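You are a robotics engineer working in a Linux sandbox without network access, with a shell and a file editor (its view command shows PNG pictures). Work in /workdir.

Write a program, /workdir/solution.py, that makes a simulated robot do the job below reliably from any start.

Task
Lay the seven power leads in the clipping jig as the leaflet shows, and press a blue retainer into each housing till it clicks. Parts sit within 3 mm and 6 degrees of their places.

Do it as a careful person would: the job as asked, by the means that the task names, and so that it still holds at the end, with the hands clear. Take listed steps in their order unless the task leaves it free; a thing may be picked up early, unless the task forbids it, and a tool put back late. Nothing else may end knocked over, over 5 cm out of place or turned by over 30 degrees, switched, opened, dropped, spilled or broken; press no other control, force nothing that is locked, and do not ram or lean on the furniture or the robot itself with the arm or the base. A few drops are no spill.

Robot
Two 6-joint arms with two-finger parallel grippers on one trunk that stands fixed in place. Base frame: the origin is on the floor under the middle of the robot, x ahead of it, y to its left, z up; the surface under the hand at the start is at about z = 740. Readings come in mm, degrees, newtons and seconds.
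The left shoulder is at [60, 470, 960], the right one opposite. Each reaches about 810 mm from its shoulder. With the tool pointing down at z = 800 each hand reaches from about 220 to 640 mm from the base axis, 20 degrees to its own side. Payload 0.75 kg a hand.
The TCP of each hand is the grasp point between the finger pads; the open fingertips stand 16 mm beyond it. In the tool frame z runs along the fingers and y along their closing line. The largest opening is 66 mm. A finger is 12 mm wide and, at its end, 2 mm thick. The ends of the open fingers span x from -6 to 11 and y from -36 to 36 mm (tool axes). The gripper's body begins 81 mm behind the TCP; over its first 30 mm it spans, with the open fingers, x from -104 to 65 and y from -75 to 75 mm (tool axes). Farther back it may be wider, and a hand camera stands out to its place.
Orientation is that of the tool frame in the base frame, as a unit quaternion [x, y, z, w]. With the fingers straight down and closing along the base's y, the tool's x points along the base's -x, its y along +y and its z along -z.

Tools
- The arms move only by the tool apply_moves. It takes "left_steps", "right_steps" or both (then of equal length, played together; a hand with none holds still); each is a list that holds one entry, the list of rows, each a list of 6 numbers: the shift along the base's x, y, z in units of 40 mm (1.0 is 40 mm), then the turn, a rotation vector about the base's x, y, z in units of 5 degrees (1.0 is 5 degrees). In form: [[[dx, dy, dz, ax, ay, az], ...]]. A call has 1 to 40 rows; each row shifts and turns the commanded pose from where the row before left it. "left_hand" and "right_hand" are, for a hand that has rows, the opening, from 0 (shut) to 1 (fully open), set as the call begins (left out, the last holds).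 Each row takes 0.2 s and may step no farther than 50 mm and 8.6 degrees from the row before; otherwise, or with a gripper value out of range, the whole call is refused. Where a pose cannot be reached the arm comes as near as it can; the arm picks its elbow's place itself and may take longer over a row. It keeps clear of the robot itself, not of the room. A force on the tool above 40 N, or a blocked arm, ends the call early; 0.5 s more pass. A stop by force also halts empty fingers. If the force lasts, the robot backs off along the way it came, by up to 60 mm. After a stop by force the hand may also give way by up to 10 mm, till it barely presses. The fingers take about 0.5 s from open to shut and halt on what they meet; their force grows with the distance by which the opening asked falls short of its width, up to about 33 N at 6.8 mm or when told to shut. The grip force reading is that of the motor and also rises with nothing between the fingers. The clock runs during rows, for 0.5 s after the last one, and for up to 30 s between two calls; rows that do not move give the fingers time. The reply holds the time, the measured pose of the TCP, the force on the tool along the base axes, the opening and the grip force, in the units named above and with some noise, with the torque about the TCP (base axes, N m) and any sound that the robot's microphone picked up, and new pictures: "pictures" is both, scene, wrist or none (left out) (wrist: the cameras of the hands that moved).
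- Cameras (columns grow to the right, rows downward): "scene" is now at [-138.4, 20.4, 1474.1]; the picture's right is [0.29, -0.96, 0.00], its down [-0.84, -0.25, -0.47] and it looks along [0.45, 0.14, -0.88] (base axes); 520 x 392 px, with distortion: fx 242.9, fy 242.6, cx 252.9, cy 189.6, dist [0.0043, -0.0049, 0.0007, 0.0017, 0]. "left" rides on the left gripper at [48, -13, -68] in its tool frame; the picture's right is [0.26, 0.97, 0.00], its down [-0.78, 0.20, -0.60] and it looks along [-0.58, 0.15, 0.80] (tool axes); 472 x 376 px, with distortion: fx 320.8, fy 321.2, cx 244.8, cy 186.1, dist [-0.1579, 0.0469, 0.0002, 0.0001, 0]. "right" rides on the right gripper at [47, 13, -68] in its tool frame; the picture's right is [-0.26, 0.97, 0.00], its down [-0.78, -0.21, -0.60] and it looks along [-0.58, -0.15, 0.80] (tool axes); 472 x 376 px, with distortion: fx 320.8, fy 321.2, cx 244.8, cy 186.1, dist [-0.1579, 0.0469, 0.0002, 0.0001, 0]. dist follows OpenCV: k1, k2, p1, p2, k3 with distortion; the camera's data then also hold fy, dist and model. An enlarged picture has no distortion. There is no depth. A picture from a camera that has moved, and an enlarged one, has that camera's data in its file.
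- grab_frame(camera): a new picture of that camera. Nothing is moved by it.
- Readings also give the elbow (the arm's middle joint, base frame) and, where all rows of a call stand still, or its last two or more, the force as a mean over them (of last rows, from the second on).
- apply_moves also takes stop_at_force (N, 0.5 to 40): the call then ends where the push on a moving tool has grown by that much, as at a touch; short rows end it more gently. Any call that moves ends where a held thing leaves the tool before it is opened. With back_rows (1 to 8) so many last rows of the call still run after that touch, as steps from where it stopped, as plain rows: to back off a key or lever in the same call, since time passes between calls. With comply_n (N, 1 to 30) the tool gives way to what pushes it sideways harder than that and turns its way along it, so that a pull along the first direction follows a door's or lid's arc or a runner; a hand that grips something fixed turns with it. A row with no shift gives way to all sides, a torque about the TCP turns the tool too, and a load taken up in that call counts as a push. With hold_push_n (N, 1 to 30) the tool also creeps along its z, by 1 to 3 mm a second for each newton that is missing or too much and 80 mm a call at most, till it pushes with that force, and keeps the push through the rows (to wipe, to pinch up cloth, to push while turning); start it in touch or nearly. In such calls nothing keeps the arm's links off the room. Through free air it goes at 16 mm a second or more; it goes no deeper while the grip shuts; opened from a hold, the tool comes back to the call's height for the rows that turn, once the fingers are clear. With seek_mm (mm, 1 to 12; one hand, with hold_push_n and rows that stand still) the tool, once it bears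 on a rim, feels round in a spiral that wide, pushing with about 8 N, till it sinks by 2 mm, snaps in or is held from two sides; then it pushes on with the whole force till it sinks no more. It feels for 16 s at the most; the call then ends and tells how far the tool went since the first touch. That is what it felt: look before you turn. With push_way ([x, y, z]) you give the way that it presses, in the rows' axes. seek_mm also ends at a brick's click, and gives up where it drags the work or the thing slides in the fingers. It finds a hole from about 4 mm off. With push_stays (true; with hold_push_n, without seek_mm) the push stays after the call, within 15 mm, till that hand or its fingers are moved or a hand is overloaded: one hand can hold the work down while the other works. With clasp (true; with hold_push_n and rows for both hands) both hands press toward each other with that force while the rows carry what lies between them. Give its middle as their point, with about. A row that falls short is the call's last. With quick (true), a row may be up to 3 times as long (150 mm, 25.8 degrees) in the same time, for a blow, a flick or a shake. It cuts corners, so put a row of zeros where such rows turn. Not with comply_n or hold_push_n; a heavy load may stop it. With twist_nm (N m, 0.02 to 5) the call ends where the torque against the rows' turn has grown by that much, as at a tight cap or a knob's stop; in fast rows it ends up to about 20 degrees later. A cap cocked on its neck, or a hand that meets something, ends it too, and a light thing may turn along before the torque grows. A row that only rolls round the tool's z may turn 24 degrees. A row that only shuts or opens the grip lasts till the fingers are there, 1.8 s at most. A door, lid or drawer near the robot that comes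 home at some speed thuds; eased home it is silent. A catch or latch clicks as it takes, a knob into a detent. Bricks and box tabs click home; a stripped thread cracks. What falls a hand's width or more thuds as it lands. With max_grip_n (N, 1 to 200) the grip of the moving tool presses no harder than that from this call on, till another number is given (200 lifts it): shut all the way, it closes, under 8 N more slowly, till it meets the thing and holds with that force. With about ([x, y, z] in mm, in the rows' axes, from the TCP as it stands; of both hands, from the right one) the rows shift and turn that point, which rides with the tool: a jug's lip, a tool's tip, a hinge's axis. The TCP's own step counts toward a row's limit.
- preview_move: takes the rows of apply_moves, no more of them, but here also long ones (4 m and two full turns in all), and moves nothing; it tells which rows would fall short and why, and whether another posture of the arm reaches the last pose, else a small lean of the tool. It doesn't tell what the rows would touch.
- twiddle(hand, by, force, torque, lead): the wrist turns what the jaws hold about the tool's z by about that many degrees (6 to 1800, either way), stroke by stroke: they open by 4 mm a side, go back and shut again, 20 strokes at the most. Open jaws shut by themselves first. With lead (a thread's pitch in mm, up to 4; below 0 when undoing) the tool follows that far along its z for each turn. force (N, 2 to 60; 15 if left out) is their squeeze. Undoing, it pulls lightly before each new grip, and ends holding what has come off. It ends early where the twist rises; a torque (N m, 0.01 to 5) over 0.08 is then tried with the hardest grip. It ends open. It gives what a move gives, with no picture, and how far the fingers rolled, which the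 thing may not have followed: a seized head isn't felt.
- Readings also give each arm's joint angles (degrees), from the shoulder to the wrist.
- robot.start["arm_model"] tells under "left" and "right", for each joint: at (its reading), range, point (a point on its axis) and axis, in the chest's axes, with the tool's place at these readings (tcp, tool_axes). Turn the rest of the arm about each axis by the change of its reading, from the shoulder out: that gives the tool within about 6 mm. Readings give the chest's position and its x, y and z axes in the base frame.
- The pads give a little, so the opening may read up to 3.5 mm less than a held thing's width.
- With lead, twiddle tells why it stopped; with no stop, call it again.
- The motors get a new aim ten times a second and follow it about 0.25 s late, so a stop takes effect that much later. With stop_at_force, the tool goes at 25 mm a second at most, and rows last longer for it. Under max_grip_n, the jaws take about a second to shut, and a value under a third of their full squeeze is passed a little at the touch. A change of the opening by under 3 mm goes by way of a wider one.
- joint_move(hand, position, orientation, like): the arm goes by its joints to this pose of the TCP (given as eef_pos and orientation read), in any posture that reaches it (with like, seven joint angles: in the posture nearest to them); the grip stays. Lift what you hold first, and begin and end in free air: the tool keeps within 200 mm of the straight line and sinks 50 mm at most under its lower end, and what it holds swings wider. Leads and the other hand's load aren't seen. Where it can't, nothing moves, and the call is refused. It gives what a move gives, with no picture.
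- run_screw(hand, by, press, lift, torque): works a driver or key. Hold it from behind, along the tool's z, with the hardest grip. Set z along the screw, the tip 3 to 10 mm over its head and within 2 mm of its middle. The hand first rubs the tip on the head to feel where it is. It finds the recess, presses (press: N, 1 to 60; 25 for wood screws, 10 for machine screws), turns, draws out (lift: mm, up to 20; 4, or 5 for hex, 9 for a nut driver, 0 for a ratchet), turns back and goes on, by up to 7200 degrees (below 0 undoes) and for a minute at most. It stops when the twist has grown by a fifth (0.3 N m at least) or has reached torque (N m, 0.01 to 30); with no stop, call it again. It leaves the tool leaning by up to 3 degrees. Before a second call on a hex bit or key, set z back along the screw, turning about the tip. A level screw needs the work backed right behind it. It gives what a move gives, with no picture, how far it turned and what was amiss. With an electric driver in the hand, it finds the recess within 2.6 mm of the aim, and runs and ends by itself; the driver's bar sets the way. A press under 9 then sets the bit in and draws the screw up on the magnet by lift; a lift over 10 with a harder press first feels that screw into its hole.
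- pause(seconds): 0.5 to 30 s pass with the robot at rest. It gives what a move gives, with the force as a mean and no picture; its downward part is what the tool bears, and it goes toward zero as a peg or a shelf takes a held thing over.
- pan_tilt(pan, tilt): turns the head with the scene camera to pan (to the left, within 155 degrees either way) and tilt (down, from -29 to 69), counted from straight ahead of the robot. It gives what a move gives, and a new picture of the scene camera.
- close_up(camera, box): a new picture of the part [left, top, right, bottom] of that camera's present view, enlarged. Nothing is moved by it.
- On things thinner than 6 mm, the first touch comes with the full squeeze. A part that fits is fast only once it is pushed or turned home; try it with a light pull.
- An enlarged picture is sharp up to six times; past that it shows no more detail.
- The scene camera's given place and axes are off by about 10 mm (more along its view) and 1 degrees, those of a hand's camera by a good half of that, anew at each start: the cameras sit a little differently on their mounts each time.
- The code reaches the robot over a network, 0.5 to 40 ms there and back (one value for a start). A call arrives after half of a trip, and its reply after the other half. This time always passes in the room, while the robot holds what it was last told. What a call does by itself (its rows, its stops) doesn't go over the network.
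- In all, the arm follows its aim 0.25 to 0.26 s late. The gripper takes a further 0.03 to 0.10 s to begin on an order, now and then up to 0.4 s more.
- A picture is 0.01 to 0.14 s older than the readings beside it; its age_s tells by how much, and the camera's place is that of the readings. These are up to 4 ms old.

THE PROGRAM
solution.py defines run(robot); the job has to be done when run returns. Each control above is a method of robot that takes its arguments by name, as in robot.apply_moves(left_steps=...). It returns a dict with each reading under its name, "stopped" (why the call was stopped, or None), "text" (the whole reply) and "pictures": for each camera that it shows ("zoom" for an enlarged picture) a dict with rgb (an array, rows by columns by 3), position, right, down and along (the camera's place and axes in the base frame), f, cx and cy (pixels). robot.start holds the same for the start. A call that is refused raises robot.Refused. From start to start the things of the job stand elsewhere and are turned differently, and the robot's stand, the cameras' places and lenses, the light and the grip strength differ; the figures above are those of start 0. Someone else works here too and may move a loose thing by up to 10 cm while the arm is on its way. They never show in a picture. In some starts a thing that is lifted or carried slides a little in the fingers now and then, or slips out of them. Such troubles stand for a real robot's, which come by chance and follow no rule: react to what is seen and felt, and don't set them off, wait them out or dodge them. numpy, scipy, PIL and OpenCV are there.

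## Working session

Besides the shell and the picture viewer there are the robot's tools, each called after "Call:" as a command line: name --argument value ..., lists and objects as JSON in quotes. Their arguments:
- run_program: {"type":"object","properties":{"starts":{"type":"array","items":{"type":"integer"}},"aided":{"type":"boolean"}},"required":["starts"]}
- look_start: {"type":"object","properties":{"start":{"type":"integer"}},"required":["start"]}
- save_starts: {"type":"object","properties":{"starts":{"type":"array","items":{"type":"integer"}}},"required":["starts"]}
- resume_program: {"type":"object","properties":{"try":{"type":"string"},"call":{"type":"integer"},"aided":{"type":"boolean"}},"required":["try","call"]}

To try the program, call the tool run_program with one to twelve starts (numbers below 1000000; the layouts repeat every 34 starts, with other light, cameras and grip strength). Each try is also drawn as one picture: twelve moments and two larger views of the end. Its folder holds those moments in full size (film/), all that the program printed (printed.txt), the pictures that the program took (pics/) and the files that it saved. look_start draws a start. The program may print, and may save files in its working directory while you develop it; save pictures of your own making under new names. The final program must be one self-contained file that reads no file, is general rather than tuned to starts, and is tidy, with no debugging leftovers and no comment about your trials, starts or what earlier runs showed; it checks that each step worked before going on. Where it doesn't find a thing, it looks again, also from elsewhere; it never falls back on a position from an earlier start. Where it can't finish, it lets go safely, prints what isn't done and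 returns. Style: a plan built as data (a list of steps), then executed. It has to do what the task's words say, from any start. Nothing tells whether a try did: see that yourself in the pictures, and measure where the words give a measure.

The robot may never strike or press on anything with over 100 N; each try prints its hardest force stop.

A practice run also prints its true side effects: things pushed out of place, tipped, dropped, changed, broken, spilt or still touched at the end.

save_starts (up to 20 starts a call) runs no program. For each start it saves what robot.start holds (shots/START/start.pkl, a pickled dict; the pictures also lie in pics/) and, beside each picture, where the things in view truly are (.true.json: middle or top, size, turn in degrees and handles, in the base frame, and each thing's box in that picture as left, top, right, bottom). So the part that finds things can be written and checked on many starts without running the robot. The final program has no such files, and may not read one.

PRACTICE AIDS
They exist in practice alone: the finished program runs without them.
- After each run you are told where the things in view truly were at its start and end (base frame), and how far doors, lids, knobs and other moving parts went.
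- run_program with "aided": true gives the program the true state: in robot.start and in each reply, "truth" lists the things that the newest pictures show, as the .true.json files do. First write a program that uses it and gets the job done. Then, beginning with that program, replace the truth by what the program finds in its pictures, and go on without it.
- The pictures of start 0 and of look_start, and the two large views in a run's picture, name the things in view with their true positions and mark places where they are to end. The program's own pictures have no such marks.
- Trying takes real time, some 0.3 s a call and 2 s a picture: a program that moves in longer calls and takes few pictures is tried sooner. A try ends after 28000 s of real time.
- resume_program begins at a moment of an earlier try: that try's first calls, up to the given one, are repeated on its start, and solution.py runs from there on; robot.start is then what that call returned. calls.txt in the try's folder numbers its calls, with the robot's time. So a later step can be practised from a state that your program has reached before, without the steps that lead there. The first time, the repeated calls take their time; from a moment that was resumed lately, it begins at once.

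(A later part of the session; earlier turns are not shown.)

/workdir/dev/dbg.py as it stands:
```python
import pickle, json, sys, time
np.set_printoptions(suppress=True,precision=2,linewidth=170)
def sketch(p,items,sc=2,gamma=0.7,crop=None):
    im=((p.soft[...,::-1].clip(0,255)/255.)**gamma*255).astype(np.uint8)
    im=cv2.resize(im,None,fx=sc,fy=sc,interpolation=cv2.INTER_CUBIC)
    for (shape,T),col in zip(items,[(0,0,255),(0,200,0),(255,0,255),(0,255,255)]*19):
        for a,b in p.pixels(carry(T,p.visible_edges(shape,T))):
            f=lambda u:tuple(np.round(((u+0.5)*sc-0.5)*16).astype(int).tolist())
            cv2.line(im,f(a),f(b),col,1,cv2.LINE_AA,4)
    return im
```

```bash
cd /workdir/dev; ls -la . src; cat build.sh; cat src/1_geometry.py
```

```text
.:
total 84
drwxr-xr-x 3 agent agent 4096 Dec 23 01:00 .
drwxr-xr-x 7 agent agent 4096 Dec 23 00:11 ..
-rwxr-xr-x 1 agent agent  215 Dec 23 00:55 build.sh
-rw-r--r-- 1 agent agent 2362 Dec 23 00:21 calfing.py
-rw-r--r-- 1 agent agent 3293 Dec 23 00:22 calshape.py
-rw-r--r-- 1 agent agent  580 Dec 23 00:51 dbg.py
-rw-r--r-- 1 agent agent  871 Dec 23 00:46 e1.py
-rw-r--r-- 1 agent agent  937 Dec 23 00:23 e2.py
-rw-r--r-- 1 agent agent 3097 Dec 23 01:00 hooks.py
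-rw-r--r-- 1 agent agent 1755 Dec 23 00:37 kin.py
-rw-r--r-- 1 agent agent 2236 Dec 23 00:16 lib0.py
-rw-r--r-- 1 agent agent  553 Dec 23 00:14 mont.py
-rw-r--r-- 1 agent agent 1200 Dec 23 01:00 replay.py
-rw-r--r-- 1 agent agent 2978 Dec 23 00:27 shapes.py
drwxr-xr-x 2 agent agent 4096 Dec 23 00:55 src
-rw-r--r-- 1 agent agent 1281 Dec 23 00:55 t_scene.py
-rw-r--r-- 1 agent agent 1749 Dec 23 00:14 top.py
-rw-r--r-- 1 agent agent 8848 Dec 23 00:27 vis.py

src:
total 64
drwxr-xr-x 2 agent agent  4096 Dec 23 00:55 .
drwxr-xr-x 3 agent agent  4096 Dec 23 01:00 ..
-rw-r--r-- 1 agent agent  7563 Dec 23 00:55 1_geometry.py
-rw-r--r-- 1 agent agent  7771 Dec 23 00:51 2_pictures.py
-rw-r--r-- 1 agent agent  8603 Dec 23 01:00 3_finding.py
-rw-r--r-- 1 agent agent 12663 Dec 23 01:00 4_arm.py
-rw-r--r-- 1 agent agent 10976 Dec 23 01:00 5_job.py
#!/bin/bash
cd /workdir/dev
if [ "$1" = final ]; then cat src/*.py > ../solution.py; else cat src/*.py dbg.py hooks.py $1 > ../solution.py; fi
python3 -c "
import ast;ast.parse(open('/workdir/solution.py').read())"
"""Lays seven power leads in the clipping jig and presses a retainer into each housing.

Lengths are in millimetres, angles in degrees, poses are 4 x 4 matrices. Places are kept in
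the jig's frame: its origin lies on the plate, at the foot of the stop bar, in the middle
nest; x points away from the robot and z up.
"""
from dataclasses import dataclass
from itertools import product

import cv2
import numpy as np
from scipy.spatial import ConvexHull
from scipy.spatial.transform import Rotation


class Setback(Exception):
    """A step went wrong in a way that a fresh attempt may cure."""


# ---------------------------------------------------------------- rigid motions

def frame(rotation=np.eye(3), place=(0, 0, 0)):
    pose = np.eye(4)
    pose[:3, :3], pose[:3, 3] = rotation, place
    return pose


def shift(x=0, y=0, z=0):
    return frame(place=(x, y, z))


def turn(axis, angle):
    i, j = {"x": (1, 2), "y": (2, 0), "z": (0, 1)}[axis]
    cos, sin = np.cos(np.radians(angle)), np.sin(np.radians(angle))
    pose = np.eye(4)
    pose[i, i], pose[i, j], pose[j, i], pose[j, j] = cos, -sin, sin, cos
    return pose


def inverse(pose):
    return frame(pose[:3, :3].T, -pose[:3, :3].T @ pose[:3, 3])


def carry(pose, points):
    return np.asarray(points, float) @ pose[:3, :3].T + pose[:3, 3]


def motion(change):
    """The pose for a shift and a rotation vector."""
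    return frame(Rotation.from_rotvec(change[3:], degrees=True).as_matrix(), change[:3])


def difference(start, end):
    """The shift and the rotation vector that lead from start to end, in the axes of start."""
    pose = inverse(start) @ end
    return np.r_[pose[:3, 3], Rotation.from_matrix(pose[:3, :3]).as_rotvec(degrees=True)]


def heading(pose):
    return np.degrees(np.arctan2(pose[1, 0], pose[0, 0]))


def distance(first, second):
    return np.linalg.norm(first[:3, 3] - second[:3, 3])


def slopes(function, at):
    """The Jacobian of a vector function."""
    middle = function(at)
    return np.stack([(function(at + step) - middle) / 0.01 for step in np.eye(len(at)) * 0.01], 1)


def spread(*deviations):
    """The covariance of independent errors."""
    return np.diag(np.square(np.array(deviations, float)))


# ---------------------------------------------------------------- shapes

class Shape:
    """A union of convex parts, with its sharp edges cut into short pieces."""

    def __init__(self, parts, piece=3.0):
        self.parts = [np.asarray(part, float) for part in parts]
        faces = [np.unique(ConvexHull(part).equations.round(6) + 0.0, axis=0) for part in self.parts]
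        most = max(map(len, faces))
        self.faces = np.array([np.resize(planes, (most, 4)) for planes in faces])
        corners = np.vstack(self.parts)
        self.middle = (corners.min(0) + corners.max(0)) / 2
        edges = []
        for part, planes in zip(self.parts, faces):
            on = np.abs(part @ planes[:, :3].T + planes[:, 3]) < 1e-3
            for i, j in zip(*np.triu_indices(len(part), 1)):
                length = np.linalg.norm(part[i] - part[j])
                if (on[i] & on[j]).sum() >= 2 and length > 1.4:
                    count = max(1, round(length / (piece if length < 100 else 3 * piece)))
                    edges += pieces(part[i], part[j], count, 0.4 / length, 1 - 0.4 / length)
        self.edges = self.sharp(np.array(edges))

    def sharp(self, edges):
        """Drops the edges that are doubled, buried or lie within a flat face."""
        middles, along = edges.mean(1), edges[:, 1] - edges[:, 0]
        first = np.cross(along, (0.31, 0.52, 0.79))
        first, second = (v / np.linalg.norm(v, axis=1)[:, None] for v in (first, np.cross(along, first)))
        filled = sum(self.contains(middles + 0.03 * (np.cos(a) * first + np.sin(a) * second))
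                     for a in np.arange(72) * np.pi / 36)
        single = np.isin(np.arange(len(edges)), np.unique(middles.round(2), axis=0, return_index=True)[1])
        return edges[single & (np.abs(filled - 36) > 2) & (filled < 70)]

    def contains(self, points, margin=0.0):
        return (self.faces[..., :3] @ points.T + self.faces[..., 3:] < margin).all(1).any(0)

    def hides(self, points, eye, margin=-0.02):
        outside = self.faces[..., :3] @ points.T + self.faces[..., 3:] - margin
        rate = self.faces[..., :3] @ (eye - points).T
        crossing = -outside / np.where(rate == 0, 1e-9, rate)
        enters = np.where(rate < 0, crossing, 0).max(1).clip(0)
        leaves = np.where(rate >= 0, crossing, 1).min(1).clip(None, 1)
        return (leaves > enters).any(0)


def pieces(start, end, count, first, last):
    points = start + np.linspace(first, last, count + 1)[:, None] * (end - start)
    return list(zip(points[:-1], points[1:]))


def block(x, y, z):
    return np.array(list(product(x, y, z)), float)


def jig_shape():
    parts = [block((0, 7.3), (-136.9, 136.9), (0, 14.5)), block(PLATE_X, PLATE_Y, (TABLE, 0))]
    rail = ((11.35, 0), (16, 0), (16, 7.33), (13.15, 7.33), (11.35, 4.83))
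    hook = ((-37, 0), (-41, 0), (-41, 4.3), (-38.6, 4.3), (-37, 2.22))
    for nest, side in product(NESTS, (-1, 1)):
        middle = nest * NEST_PITCH
        parts.append([(x, middle + side * y, z) for x in (-37, 0) for y, z in rail])
        parts.append([(x, middle + side * y, z) for y in (8.6, 16) for x, z in hook])
    return Shape(parts)


def housing_shape():
    """The origin is the middle of the rear face's lower edge; x points to the nose."""
    return Shape([block((0, 14), (-11, 11), (0, 5.7)), block((0, 14), (-11, 11), (14.9, 16.6)),
                  block((0, 14), (-11, -8.5), (5.7, 14.9)), block((0, 14), (8.5, 11), (5.7, 14.9)),
                  block((14, 36), (-10, 10), (0, 16.6)), block((6.5, 11.6), (-4.75, 4.75), (16.6, 20.3)),
                  block((11.6, 31.7), (-3.3, 3.3), (16.6, 18.7))])


def retainer_shape():
    """The origin lies under the middle of the body's front face; x points along the prongs."""
    prongs = [np.vstack([block((0, 10.7), (a, b), (0, 8)), block((12,), (a + 1, b - 1), (1, 7))])
              for a, b in ((-8, -4.6), (-1.55, 1.55), (4.6, 8))]
    return Shape([block((-9, 0), (-10, 10), (0.1, 7.9))] + prongs, piece=2.5)


def finger_shape(side):
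    """One finger in the tool's axes, with its pad at y = 0; its edges are those of its outline."""
    corners = np.array([(4.84, 0, 16), (-4.84, 0, 16), (4.84, 1.46, 16), (-4.84, 1.46, 16), (-30.6, 7, -56),
                        (-30.6, 33, -56), (19.4, 33, -56), (30.6, 7, -56)]) * (1, side, 1) - (0, 0.26 * side, 0)
    shape = Shape([corners], piece=30)
    shape.edges = np.array(pieces(corners[0], corners[1], 4, 0.1, 0.9) + pieces(corners[1], corners[4], 9, 0.025, 0.5)
                           + pieces(corners[2], corners[6], 7, 0.025, 0.375))
    return shape


NESTS, NEST_PITCH = range(-3, 4), 40
PLATE_X, PLATE_Y = (-169.7, 8), (-140.3, 140.3)
TABLE, REST = -6.0, 4.0             # heights of the table and of the retainers' rest
TABLE_IN_BASE = 740
JIG, HOUSING, RETAINER = jig_shape(), housing_shape(), retainer_shape()
FINGERS = {side: finger_shape(side) for side in (-1, 1)}
TIP, TIP_HALF_WIDTH = 16, 4.84      # the fingertips' place along the tool's z, and their extent along its x
FULL_OPENING = 66
SEATED = shift(z=6.3)               # a retainer that is home, in its housing's frame


def nest_pose(nest):
    return shift(-36.5, nest * NEST_PITCH)


def ground(x, y):
    on_plate = PLATE_X[0] < x < PLATE_X[1] and PLATE_Y[0] < y < PLATE_Y[1]
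    return 0.0 if on_plate else TABLE
```

```bash
cd /workdir/dev; cat src/2_pictures.py; cat src/3_finding.py
```

```text
# ---------------------------------------------------------------- fitting shapes to pictures

class Picture:
    """A camera's picture. `pose` is the camera's pose in the jig's frame, once that is known."""

    def __init__(self, data):
        self.soft = cv2.GaussianBlur(data["rgb"].astype(np.float32), (0, 0), 0.7)
        self.size = np.array(self.soft.shape[1::-1])
        self.focal = np.array([data["f"], data.get("fy", data["f"])])
        self.centre = np.array([data["cx"], data["cy"]])
        self.distortion = data.get("dist", (0, 0, 0, 0, 0))
        axes = Rotation.from_matrix(np.array([data["right"], data["down"], data["along"]]).T)
        self.pose = frame(axes.as_matrix(), data["position"])
        self.screens = []           # (shape, pose in the camera's frame) of what stands in the line of sight

    def pixels(self, points):
        depth = np.maximum(points[..., 2], 1e-3)
        x, y = points[..., 0] / depth, points[..., 1] / depth
        k1, k2, p1, p2, k3 = self.distortion
        r2 = np.minimum(x * x + y * y, 3)
        gain = 1 + r2 * (k1 + r2 * (k2 + r2 * k3))
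        bent = [x * gain + 2 * p1 * x * y + p2 * (r2 + 2 * x * x), y * gain + p1 * (r2 + 2 * y * y) + 2 * p2 * x * y]
        return np.stack(bent, -1) * self.focal + self.centre

    def holds(self, pixels, margin=3):
        return ((pixels > margin) & (pixels < self.size - 1 - margin)).all(-1)

    def shows(self, points, screens):
        """Which points, given in the camera's frame, are in the picture and behind none of the screens."""
        seen = self.holds(self.pixels(points)) & (points[:, 2] > 10)
        for shape, pose in screens:
            back = inverse(pose)
            seen[seen] = ~shape.hides(carry(back, points[seen]), back[:3, 3], 0.6)
        return seen

    def visible_edges(self, shape, pose):
        screens = [(other, at) for other, at in self.screens if other is not shape or distance(at, pose) > 12]
        ends = self.pixels(carry(pose, shape.edges))
        edges = shape.edges[np.linalg.norm(ends[:, 1] - ends[:, 0], axis=1) > 1.5]
        for end in (0, 1):
            edges = edges[self.shows(carry(pose, edges[:, end]), screens)]
            edges = edges[~shape.hides(edges[:, end], inverse(pose)[:3, 3])]
        return edges

    def match(self, ends, reach):
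        """For edges given in pixels: their normals, the way to the best contrast in reach, and its weight."""
        along = ends[:, 1] - ends[:, 0]
        normals = along[:, ::-1] * (-1, 1) / np.linalg.norm(along, axis=1)[:, None]
        offsets = np.arange(-reach - 1, reach + 1.01, 0.5)
        points = (ends[:, 0, None, None] + np.linspace(0.05, 0.95, 7)[:, None, None] * along[:, None, None]
                  + offsets[:, None] * normals[:, None, None]).reshape(-1, len(offsets), 2).astype(np.float32)
        colours = cv2.remap(self.soft, points, None, cv2.INTER_LINEAR, borderMode=cv2.BORDER_REPLICATE)
        colours = colours.reshape(len(ends), 7, -1, 3).mean(1)
        contrast = np.linalg.norm(colours[:, 2:] - colours[:, :-2], axis=2) / (colours.mean((1, 2))[:, None] + 30)
        before, here, after, offsets = contrast[:, :-2], contrast[:, 1:-1], contrast[:, 2:], offsets[2:-2]
        weights = np.where((here >= before) & (here > after) & (here > 0.012), here / (here + 0.05), 0)
        best = np.arange(len(ends)), (weights * np.exp(-(offsets / reach) ** 2)).argmax(1)
        bend = np.minimum(before[best] - 2 * here[best] + after[best], -1e-9)
        ways = offsets[best[1]] + 0.25 * (before[best] - after[best]) / bend
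        return normals, np.where(weights[best] > 0, ways, 0), weights[best]

    def direction_maps(self, blur):
        """For twelve directions, how much edge of that direction lies near each pixel."""
        image = cv2.GaussianBlur(self.soft, (0, 0), 0.6 + blur / 8)
        gx, gy = cv2.Sobel(image, cv2.CV_32F, 1, 0) / 8, cv2.Sobel(image, cv2.CV_32F, 0, 1) / 8
        xx, xy, yy = (gx * gx).sum(2), (gx * gy).sum(2), (gy * gy).sum(2)
        contrast = np.sqrt(xx + yy) / (cv2.GaussianBlur(image.mean(2), (0, 0), 6) + 30)
        strength, direction = contrast / (contrast + 0.03), 0.5 * np.arctan2(2 * xy, xx - yy)
        maps = [strength * np.square(np.square(np.square(np.cos(direction - k * np.pi / 12)))) for k in range(12)]
        return np.array([cv2.GaussianBlur(cv2.dilate(m, disc(blur)), (0, 0), blur / 2) for m in maps])


def disc(diameter):
    return cv2.getStructuringElement(cv2.MORPH_ELLIPSE, (diameter | 1, diameter | 1))


def search(picture, shape, prior, doubt, blurs):
    """The pose near the prior, in the camera's frame, at which the shape's edges best meet the picture's."""
    edges = picture.visible_edges(shape, prior)
    if len(edges) < 6:
        return prior
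    edges = edges[np.linspace(0, len(edges) - 1, min(len(edges), 160)).astype(int)]
    along = np.diff(picture.pixels(carry(prior, edges)), axis=1)[:, 0]
    directions = np.rint(np.arctan2(along[:, 0], -along[:, 1]) * 12 / np.pi).astype(int) % 12
    random, count = np.random.default_rng(0), 2500
    scale = np.linalg.cholesky(doubt).T
    swarm = np.vstack([np.zeros(6), random.normal(size=(2 * count, 6))])
    for blur in blurs:
        maps = picture.direction_maps(blur)
        blank = maps.mean()
        for _ in range(3):
            changes = swarm @ scale
            rotations = prior[:3, :3] @ Rotation.from_rotvec(changes[:, 3:], degrees=True).as_matrix()
            points = edges.mean(1) @ rotations.transpose(0, 2, 1) + carry(prior, changes[:, :3])[:, None]
            pixels = np.rint(picture.pixels(points.astype(np.float32))).astype(int)
            inside = picture.holds(pixels, 0)
            pixels *= inside[..., None]
            scores = np.where(inside, maps[directions, pixels[..., 1], pixels[..., 0]], blank).mean(1)
            elite = swarm[np.argsort(0.002 * np.square(swarm).sum(1) - scores)[:count // 50]]
            a, b, c = elite[random.integers(len(elite), size=(3, count))]
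            swarm = np.vstack([elite, a + random.uniform(0, 0.8, (count, 1)) * (b - c)
                               + random.normal(size=(count, 6)) * 0.01 * blur])
    return prior @ motion(swarm[0] @ scale)


@dataclass
class Fit:
    pose: np.ndarray        # in the camera's frame
    change: np.ndarray      # from the prior to that pose
    doubt: np.ndarray       # its covariance
    support: float          # the share of the visible edges that the picture bears out
    edges: int


def fit(picture, shape, prior, doubt, blurs=(), reaches=(5, 3, 2, 2)):
    """Fits a shape to the picture's edges; prior and doubt tell where it is expected in the camera's frame."""
    pose = search(picture, shape, prior, doubt, blurs) if blurs else prior
    certainty = np.linalg.inv(doubt)
    for reach in reaches:
        edges = picture.visible_edges(shape, pose)
        if len(edges) < 6:
            return Fit(prior, np.zeros(6), doubt, 0.0, 0)
        normals, ways, weights = picture.match(picture.pixels(carry(pose, edges)), reach)
        jacobian = slopes(lambda c: (picture.pixels(carry(pose @ motion(c), edges.mean(1))) * normals).sum(1),
                          np.zeros(6))
        pull, step = certainty @ difference(prior, pose), np.zeros(6)
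        for share in (0.8, 0.55, 0.4, 0.3, 0.28, 0.28):
            trust = weights / (1 + np.square((ways - jacobian @ step) / max(0.6, share * reach))) ** 2
            covariance = np.linalg.inv(jacobian.T @ (jacobian * trust[:, None]) + certainty)
            step = covariance @ (jacobian.T @ (trust * ways) - pull)
        pose = pose @ motion(step)
    support = np.mean((weights > 0) & (np.abs(ways - jacobian @ step) < 1.2))
    return Fit(pose, difference(prior, pose), covariance, support, len(edges))


# ---------------------------------------------------------------- finding loose things by colour and outline

class Overhead:
    """A picture redrawn on the plate's plane, a cell to the millimetre; rows run along x, columns along y."""

    def __init__(self, picture, x, y):
        self.corner = np.array([x[0], y[0]], float).round()
        self.eye = picture.pose[:3, 3]
        rows, columns = np.mgrid[:int(x[1] - x[0]), :int(y[1] - y[0])]
        points = np.stack([rows + self.corner[0], columns + self.corner[1], 0 * rows], -1)
        points = carry(inverse(picture.pose), points)
        self.rgb = cv2.remap(picture.soft, picture.pixels(points).astype(np.float32), None, cv2.INTER_LINEAR)
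        self.seen = picture.shows(points.reshape(-1, 3), picture.screens[:2]).reshape(rows.shape)
        self.level = np.median(self.rgb.min(2)[self.seen]) if self.seen.any() else 255.0
        red, green, blue = self.rgb.transpose(2, 0, 1)
        yellow = green - blue - np.abs(red - green)
        self.wires = cv2.dilate(cv2.morphologyEx(yellow, cv2.MORPH_TOPHAT, disc(9)), disc(3))

    def cells(self, points):
        """The row and column at which points appear."""
        along = points - self.eye
        return self.eye[:2] - along[..., :2] * self.eye[2] / np.minimum(along[..., 2:], -1) - self.corner

    def point(self, cell, height):
        """The point of the given height that appears in a cell."""
        return self.eye + (np.r_[cell + self.corner, 0] - self.eye) * (1 - height / self.eye[2])

    def white(self):
        return (self.rgb.min(2) - min(1.42 * self.level, (self.level + 255) / 2)) / (0.15 * self.level + 3)

    def blue(self):
        red, green, blue = self.rgb.transpose(2, 0, 1)
        return (np.minimum(blue - green, 0.55 * (blue - red)) - 12 - 0.3 * self.level) / 8

    def outline_match(self, evidence, shape, pose, slack):
        """How well the shape's outline fits the evidence within the slack, and the pose moved to the best place."""
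        corners = [self.cells(carry(pose, part)) for part in shape.parts]
        low = np.floor(np.vstack(corners).min(0)) - 4
        size = (np.vstack(corners).max(0) + 5 - low).astype(int)
        if size.max() > 200:
            return 0.0, pose
        inside = np.zeros(size * 2, np.uint8)
        for part in corners:
            cv2.fillConvexPoly(inside, cv2.convexHull(((part - low)[:, ::-1] * 32 + 8).astype(np.int32)), 255, shift=4)
        inside = cv2.resize(inside, None, fx=0.5, fy=0.5, interpolation=cv2.INTER_AREA).astype(np.float32) / 255
        template = 2 * inside - cv2.dilate(inside, disc(7))
        window = cv2.warpAffine(evidence, np.float32([[1, 0, slack - low[1]], [0, 1, slack - low[0]]]),
                                (size[1] + 2 * slack, size[0] + 2 * slack), flags=cv2.INTER_NEAREST)
        scores = cv2.matchTemplate(window, template, cv2.TM_CCORR) / np.abs(template).sum()
        offset = np.array(np.unravel_index(scores.argmax(), scores.shape)) - slack
        middle = carry(pose, shape.middle)
        return scores.max(), frame(place=self.point(self.cells(middle) + offset, middle[2]) - middle) @ pose

    def wire_match(self, pose):
        """How clearly a yellow wire leaves a housing of this pose, from 0 to 1."""
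        lengths, bends = np.meshgrid(np.arange(4, 40, 3), np.linspace(-0.2, 0.2, 9))
        points = carry(pose, np.stack([-lengths, 4.5 + bends * lengths, 3 + 0 * lengths], -1))
        cells = self.cells(points)[..., ::-1].astype(np.float32)
        return (cv2.remap(self.wires, cells, None, cv2.INTER_LINEAR) / (0.3 * self.level + 15)).clip(0, 1).mean(1).max()


def sightings(overhead, kind):
    """The poses of all the things of a kind that an overhead view shows, the clearest first."""
    evidence = (kind.colour(overhead).clip(-1, 1) * overhead.seen).astype(np.float32)
    solid = cv2.morphologyEx(evidence, cv2.MORPH_OPEN, disc(kind.thinnest)).clip(0)
    blobs = cv2.GaussianBlur(solid, (0, 0), 6) - cv2.GaussianBlur(solid, (0, 0), 20)
    peaks = np.argwhere((blobs == cv2.dilate(blobs, np.ones((25, 25)))) & (blobs > 0.25))

    def rated(pose, slack):
        score, pose = overhead.outline_match(evidence, kind.shape, pose, slack)
        return score - (0.4 * (1 - overhead.wire_match(pose)) if kind.wired else 0), pose

    found = []
    for cell in sorted(peaks, key=lambda cell: -blobs[tuple(cell)])[:30]:
        middle = overhead.point(cell, kind.heights(*(cell + overhead.corner))[-1] + kind.shape.middle[2])
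        guesses = [rated(shift(*middle) @ turn("z", yaw) @ shift(*-kind.shape.middle), 10)
                   for yaw in range(-180, 180, 15)]
        _, pose = max(guesses, key=lambda guess: guess[0] + 0.02 * guess[1][0, 0])
        centred = shift(*carry(pose, kind.shape.middle))
        found.append(max((rated(centred @ turn("z", yaw) @ inverse(centred) @ pose, 3) for yaw in range(-10, 11, 2)),
                         key=lambda guess: guess[0]))
    kept = []
    for score, pose in sorted(found, key=lambda guess: -guess[0]):
        if score > 0.5 and all(kind.apart(pose, other) > 17 for _, other in kept):
            kept.append((score, pose))
    return kept


@dataclass(eq=False)
class Kind:
    name: str
    shape: Shape
    colour: callable
    thinnest: int           # anything of its colour that is thinner than this is not part of it
    wired: bool
    width: float            # between the faces that are gripped
    grip_x: tuple           # the stretch of those faces that the fingertips may cover
    grip_z: float           # how low the fingertips go
    pitches: tuple          # the tool's forward leans that suit it, the best first

    def heights(self, x, y):
        """The heights at which it may lie there, the likeliest last."""
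        return (ground(x, y),) if self.wired or ground(x, y) == 0 else (TABLE, REST)

    def apart(self, first, second):
        return np.linalg.norm((carry(first, self.shape.middle) - carry(second, self.shape.middle))[:2])


LEAD = Kind("lead", HOUSING, Overhead.white, 5, True, 22, (2.5, 11.5), 10.0, (20, 25, 15, 30, 35, 40, 45, 50, 55))
CLIP = Kind("retainer", RETAINER, Overhead.blue, 1, False, 20, (-10.5, -1.8), 1.3, (30, 25, 35, 40, 45, 50, 55))


def stitch(tiles):
    """Joins enlarged pictures that one camera took from one place."""
    focal = tiles[0]["f"]
    boxes = np.array([(np.array([(0, 0), tile["rgb"].shape[1::-1]]) - (tile["cx"], tile["cy"])) * focal / tile["f"]
                      for tile in tiles])
    centre, size = -boxes.min((0, 1)), np.ptp(boxes, axis=(0, 1)).astype(int)
    total = np.zeros((size[1], size[0], 4), np.float32)
    for tile, box in zip(tiles, boxes):
        warp = np.c_[np.eye(2) * focal / tile["f"], box[0] + centre]
        total += cv2.warpAffine(np.dstack([tile["rgb"], np.ones(tile["rgb"].shape[:2])]).astype(np.float32), warp, size)
    return Picture(dict(tiles[0], rgb=total[..., :3] / np.maximum(total[..., 3:], 1e-3), cx=centre[0], cy=centre[1]))


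def camera_doubt(pose, shifts, turns):
    """The covariance of a pose in a camera's frame that comes of the doubt about the camera's own pose."""
    jacobian = slopes(lambda change: difference(pose, motion(change) @ pose), np.zeros(6))
    return jacobian @ spread(*[shifts] * 3, *[turns] * 3) @ jacobian.T


def locate_jig(picture):
    """From a scene picture in the base frame: the jig's pose in that frame and the camera's in the jig's."""
    stated, plate_height = picture.pose, TABLE_IN_BASE - TABLE
    picture.pose = shift(z=-plate_height) @ stated
    overhead = Overhead(picture, (200, 800), (-400, 550))
    brightness = overhead.rgb.max(2)
    dark = (overhead.seen & (brightness > 5) & (brightness < 0.7 * np.median(brightness[overhead.seen])))
    dark, size = dark.astype(np.float32), np.array([np.ptp(PLATE_Y), np.ptp(PLATE_X)], int)
    fill = 2 * cv2.boxFilter(dark, -1, size, normalize=False) - cv2.boxFilter(dark, -1, size + 40, normalize=False)
    x, y = np.unravel_index(fill.argmax(), fill.shape) + overhead.corner
    guess = shift(x - np.mean(PLATE_X), y, plate_height)
    prior, own = inverse(stated) @ guess, spread(25, 25, 1, 0.05, 0.05, 2)
    found = fit(picture, JIG, prior, spread(6, 6, 0, 0, 0, 2) + camera_doubt(prior, 8, 0.4), blurs=(15, 9, 5, 2))
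    found = fit(picture, JIG, found.pose, own + camera_doubt(prior, 15, 1), reaches=(3, 2, 2))
    if found.support < 0.5:
        raise Setback("the jig is not to be seen")
    change = own @ np.linalg.solve(own + camera_doubt(prior, 10, 0.8), difference(prior, found.pose))
    return guess @ motion(change), inverse(found.pose)
```

```bash
cd /workdir/dev; cat src/4_arm.py
```

```text
# ---------------------------------------------------------------- the arms

SIDES = {"left": 1, "right": -1}
UPPER_ARM, FOREARM, WRIST_TO_TCP = np.array([60.0, 0, 300]), 300.0, 199.75
JOINT_AXES = (2, 1, 1, 0, 1, 0)
FULL_STRETCH = 604.0                # from shoulder to wrist
FLANGE = frame(np.array([[0, 0, 1], [0, 1, 0], [-1, 0, 0]]), (WRIST_TO_TCP, 0, 0))
DOWN = turn("y", 180)


def shoulder(side):
    return np.array([60, 470 * SIDES[side], 960])


def reading_signs(side):
    return np.array([-1, 1, 1, -1, 1, -1]) if side == "left" else np.ones(6)


def links(side, angles):
    """The poses of the six links and of the tool in the base frame."""
    steps = (shift(*shoulder(side)) @ turn("z", angles[0]), turn("y", angles[1]),
             shift(*UPPER_ARM) @ turn("y", angles[2] - 90), shift(FOREARM) @ turn("x", angles[3]),
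             turn("y", angles[4]), turn("x", angles[5]), FLANGE)
    poses = [steps[0]]
    for step in steps[1:]:
        poses.append(poses[-1] @ step)
    return poses


def joint_angles(side, pose, near):
    """The joint angles, with the wrist in the posture nearest to `near`, that come closest to a tool pose."""
    wrist = pose @ inverse(FLANGE)
    x, y, z = wrist[:3, 3] - shoulder(side)
    upper, knee = np.linalg.norm(UPPER_ARM), np.arctan2(UPPER_ARM[0], UPPER_ARM[2])
    span = np.clip(np.linalg.norm((x, y, z)), 100, FULL_STRETCH)
    lift = np.arctan2(np.hypot(x, y), z) - np.arccos((upper ** 2 + span ** 2 - FOREARM ** 2) / (2 * upper * span))
    bend = np.pi - np.arccos((upper ** 2 + FOREARM ** 2 - span ** 2) / (2 * upper * FOREARM))
    arm = np.degrees([np.arctan2(y, x), lift - knee, bend + knee])
    rest = inverse(turn("z", arm[0]) @ turn("y", arm[1] + arm[2] - 90)) @ wrist
    hand = np.degrees([np.arctan2(rest[1, 0], -rest[2, 0]), np.arccos(rest[0, 0].clip(-1, 1)),
                       np.arctan2(rest[0, 1], rest[0, 2])])
    changes = [(option - near[3:] + 180) % 360 - 180 for option in (hand, hand * (1, -1, 1) + (180, 0, 180))]
    return np.r_[arm, near[3:] + min(changes, key=np.linalg.norm)]


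def stated_pose(side, reply):
    return frame(Rotation.from_quat(reply[side + "_orientation"]).as_matrix(), reply[side + "_eef_pos"])


def read_angles(side, reply):
    """The joint angles, refined by the tool's pose and the elbow's place, which are read more finely."""
    told, tool = np.delete(reply[side + "_joint angles"], 2) * reading_signs(side), stated_pose(side, reply)

    def misfit(angles):
        poses = links(side, angles)
        return np.r_[difference(tool, poses[-1]) / (0.08, 0.08, 0.08, 0.05, 0.05, 0.05), (angles - told) / 0.04,
                     (poses[2][:3, 3] - reply[side + "_elbow"]) / 0.08]

    return told - np.linalg.lstsq(slopes(misfit, told), misfit(told), rcond=None)[0]


def between(start, end, share):
    """Interpolates two tool poses, with the fingertips on a straight line."""
    start, end = start @ shift(z=TIP), end @ shift(z=TIP)
    return start @ motion(difference(start, end) * share) @ shift(z=-TIP)


class Hand:
    """One arm. It learns, from what its camera sees, how its true pose departs from its readings."""

    # the jig's pose, the joints' zeros, the give of four joints under the hand's weight, the tool's seat
    FIRST_DOUBT = spread(14, 14, 2, 0.1, 0.1, 0.8, 1, 1, 1, 2.5, 2.5, 2.5, 0.4, 0.4, 1, 1, 3, 3, 3, 0.7, 0.7, 0.7)
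    DRIFT = spread(0, 0, 0, 0, 0, 0, 0.03, 0.03, 0.04, 0.1, 0.1, 0.1, 0, 0, 0, 0, 0.15, 0.15, 0.15, 0, 0, 0)

    def __init__(self, robot, side):
        self.robot, self.side = robot, side
        self.errors, self.doubt = np.zeros(22), self.FIRST_DOUBT.copy()
        self.base = np.eye(4)       # the base frame in the jig's frame, as the scene camera saw it
        self.lags = np.array([[-0.2, 0.2], [0.3, 1.8], [0, 0.8], [-0.15, 0.15], [-0.1, 0.2], [-0.1, 0.1]])
        self.note(robot.start)
        self.aim, self.last_seen = self.angles, self.angles
        self.parked = self.registered = False
        self.eye = inverse(stated_pose(side, robot.start)) @ Picture(robot.start["pictures"][side]).pose
        self.load = None            # the kind of the thing that is held
        self.grip = None            # its pose in the tool's frame

    def note(self, reply):
        self.reply, self.angles = reply, read_angles(self.side, reply)
        self.opening = reply[self.side + "_gripper_width"]

    # ---- true poses

    def offsets(self, angles, errors):
        poses = links(self.side, angles)
        weight = carry(poses[5], (100, 0, 0))
        levers = [np.cross(weight - poses[j][:3, 3], (0, 0, -1)) @ poses[j][:3, JOINT_AXES[j]] for j in range(1, 5)]
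        return errors[6:12] + np.r_[0, errors[12:16] * (levers - np.array([450, 330, 0, 40])) / (200, 200, 60, 60), 0]

    def pose_at(self, angles, errors):
        tool = links(self.side, angles + self.offsets(angles, errors))[-1]
        return motion(errors[:6]) @ self.base @ tool @ motion(errors[16:])

    @property
    def pose(self):
        return self.pose_at(self.angles, self.errors)

    def nominal(self, pose):
        return inverse(motion(self.errors[:6]) @ self.base) @ pose @ inverse(motion(self.errors[16:]))

    def angles_for(self, pose, near):
        offsets = self.offsets(near, self.errors)
        bent = joint_angles(self.side, self.nominal(pose), near + offsets)
        return bent - self.offsets(bent - offsets, self.errors)

    def stretch(self, pose):
        return np.linalg.norm(carry(self.nominal(pose), (0, 0, -WRIST_TO_TCP)) - shoulder(self.side))

    # ---- moving

    def trace(self, start, poses, pace):
        """Joint angles, one set for each row, along straight lines through the poses."""
        path, here = [start], self.pose_at(start, self.errors)
        for there in poses:
            change = difference(here @ shift(z=TIP), there @ shift(z=TIP))
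            rows = np.ceil(max(np.linalg.norm(change[:3]) / pace, np.linalg.norm(change[3:]) / 4, 1))
            for share in np.arange(1, rows + 1) / rows:
                angles = self.angles_for(between(here, there, share), path[-1])
                count = int(np.abs(angles - path[-1]).max() // 8) + 1
                path += list(np.linspace(path[-1], angles, count + 1)[1:])
            here = there
        return path[1:]

    def move(self, *poses, pace=20, **options):
        """Goes through the poses, aiming past each joint's friction, and eases into the last."""
        path = self.trace(self.angles, poses, pace)
        before = path[-2] if len(path) > 1 else self.angles
        if distance(links(self.side, before)[-1], links(self.side, path[-1])[-1]) > 4:
            path[-1:] = [before + share * (path[-1] - before) for share in (0.55, 0.85, 0.96, 1)]
        at, lags, ways, aims = self.angles, self.angles - self.aim, np.full(6, -1), []
        for angles in path:
            goes = np.abs(angles - at) > 0.03
            ways, at = np.where(goes, angles < at, ways), np.where(goes, angles, at)
            lags = np.where(ways < 0, lags, self.lags[range(6), ways])
            aims.append(at - lags)
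        self.send(aims, **options)
        return path[-1], ways

    def send(self, aims, **options):
        for first in range(0, len(aims), 40):
            poses = [links(self.side, angles)[-1] for angles in [self.aim] + aims[first:first + 40]]
            rows = [np.r_[(b - a)[:3, 3] / 40, Rotation.from_matrix(b[:3, :3] @ a[:3, :3].T).as_rotvec(degrees=True) / 5]
                    for a, b in zip(poses, poses[1:])]
            self.note(self.robot.apply_moves(**{self.side + "_steps": [np.array(rows).tolist()]}, **options))
            self.aim, self.parked = aims[first:first + 40][-1], False
            if self.reply["stopped"]:
                self.aim = self.angles
                raise Setback(f"the {self.side} hand was stopped: {self.reply['stopped']}")

    def glide(self, *poses, pace=20):
        """A move through free air, from which the joints' lags are learnt."""
        wanted, ways = self.move(*poses, pace=pace)
        misses = np.where(ways < 0, 0, self.angles - wanted).clip(-0.6, 0.6)
        self.lags += misses[:, None] * np.where(ways[:, None] == (0, 1), 0.6, 0.3)

    def relax(self):
        """Aims at the middle of each joint's friction, so that the hand neither presses nor creeps."""
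        self.send([self.angles - self.lags.mean(1)])

    def settle(self, pose, tolerance, tries=6):
        """Corrects till the fingertips are within the tolerance, given along the jig's axes; tells if they are."""
        for attempt in range(tries + 1):
            if (np.abs(carry(self.pose, (0, 0, TIP)) - carry(pose, (0, 0, TIP))) < tolerance).all():
                return True
            if attempt < tries:
                self.glide(pose, pace=4)
        return False

    def swing(self, angles):
        """Goes by the joints; both ends have to be well above the table."""
        pose = links(self.side, angles)[-1]
        self.note(self.robot.joint_move(hand=self.side, position=pose[:3, 3].tolist(),
                                        orientation=Rotation.from_matrix(pose[:3, :3]).as_quat().tolist(),
                                        like=np.insert(angles * reading_signs(self.side), 2, 0).tolist()))
        self.aim, self.parked = joint_angles(self.side, pose, self.angles), False
        if self.reply["stopped"]:
            raise Setback(f"the {self.side} hand was stopped: {self.reply['stopped']}")

    def rise(self):
        height = carry(self.pose, (0, 0, TIP))[2]
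        if height < CRUISE - 10:
            self.glide(shift(z=CRUISE - height) @ self.pose, pace=25)

    def park(self):
        if not self.parked:
            self.rise()
            self.swing(joint_angles(self.side, shift(330, 480 * SIDES[self.side], 930) @ DOWN, STRAIGHT_WRIST))
            self.parked = True

    def fingers(self, opening, rows=2):
        parked = self.parked
        self.send([self.aim] * rows, **{self.side + "_hand": min(opening / FULL_OPENING, 1)})
        self.parked = parked

    # ---- seeing

    def look(self, others=()):
        """A picture from the hand's camera; `others` are the (shape, pose) of things known to be in view."""
        picture = Picture(self.robot.grab_frame(camera=self.side)["pictures"][self.side])
        picture.pose = self.pose @ self.eye
        own = [(FINGERS[side], shift(y=side * self.opening / 2)) for side in (-1, 1)]
        own += [(self.load.shape, self.grip)] if self.load else []
        picture.screens = ([(shape, inverse(self.eye) @ pose) for shape, pose in own]
                           + [(shape, inverse(picture.pose) @ pose) for shape, pose in others])
        self.doubt = self.doubt + self.DRIFT * (0.2 + np.abs(self.angles - self.last_seen).sum() / 30)
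        self.last_seen = self.angles
        return picture

    def observe(self, picture, shape, pose, own_doubt, least, blurs=()):
        """Fits a shape expected at a pose; if the picture bears it out, learns from it and tells its pose."""
        def seen(errors):
            return inverse(self.pose_at(self.angles, errors) @ self.eye) @ pose

        prior = seen(self.errors)
        jacobian = slopes(lambda errors: difference(prior, seen(errors)), self.errors)
        doubt = jacobian @ self.doubt @ jacobian.T + own_doubt
        found = fit(picture, shape, prior, doubt, blurs)
        if found.support < least or found.edges < 15:
            return None
        gain = self.doubt @ jacobian.T @ np.linalg.inv(doubt)
        change = gain @ found.change
        self.errors = self.errors + change
        self.doubt = self.doubt - gain @ (doubt - found.doubt) @ gain.T + spread(*0.08 * change)
        picture.pose = self.pose @ self.eye
        return picture.pose @ found.pose

    def find_fingers(self):
        """Measures where the camera sits by the outline of the open fingers; tells how well that went."""
        picture, outline = self.look(), Outline(self.opening)
        picture.screens = []
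        prior = inverse(self.eye)
        found = fit(picture, outline, prior, camera_doubt(prior, 6, 0.35), blurs=(15, 9, 5, 2))
        if found.support > 0.8:
            self.eye = inverse(found.pose)
        return found.support > 0.8


class Outline:
    """The outline of both fingers, which nothing hides."""

    def __init__(self, opening):
        self.edges = np.vstack([FINGERS[side].edges + (0, side * opening / 2, 0) for side in (-1, 1)])

    @staticmethod
    def hides(points, _eye):
        return np.zeros(len(points), bool)


CRUISE = 80                         # the fingertips' height for swings
STRAIGHT_WRIST = np.array([0, 0, 0, 0, 60, 0])
```

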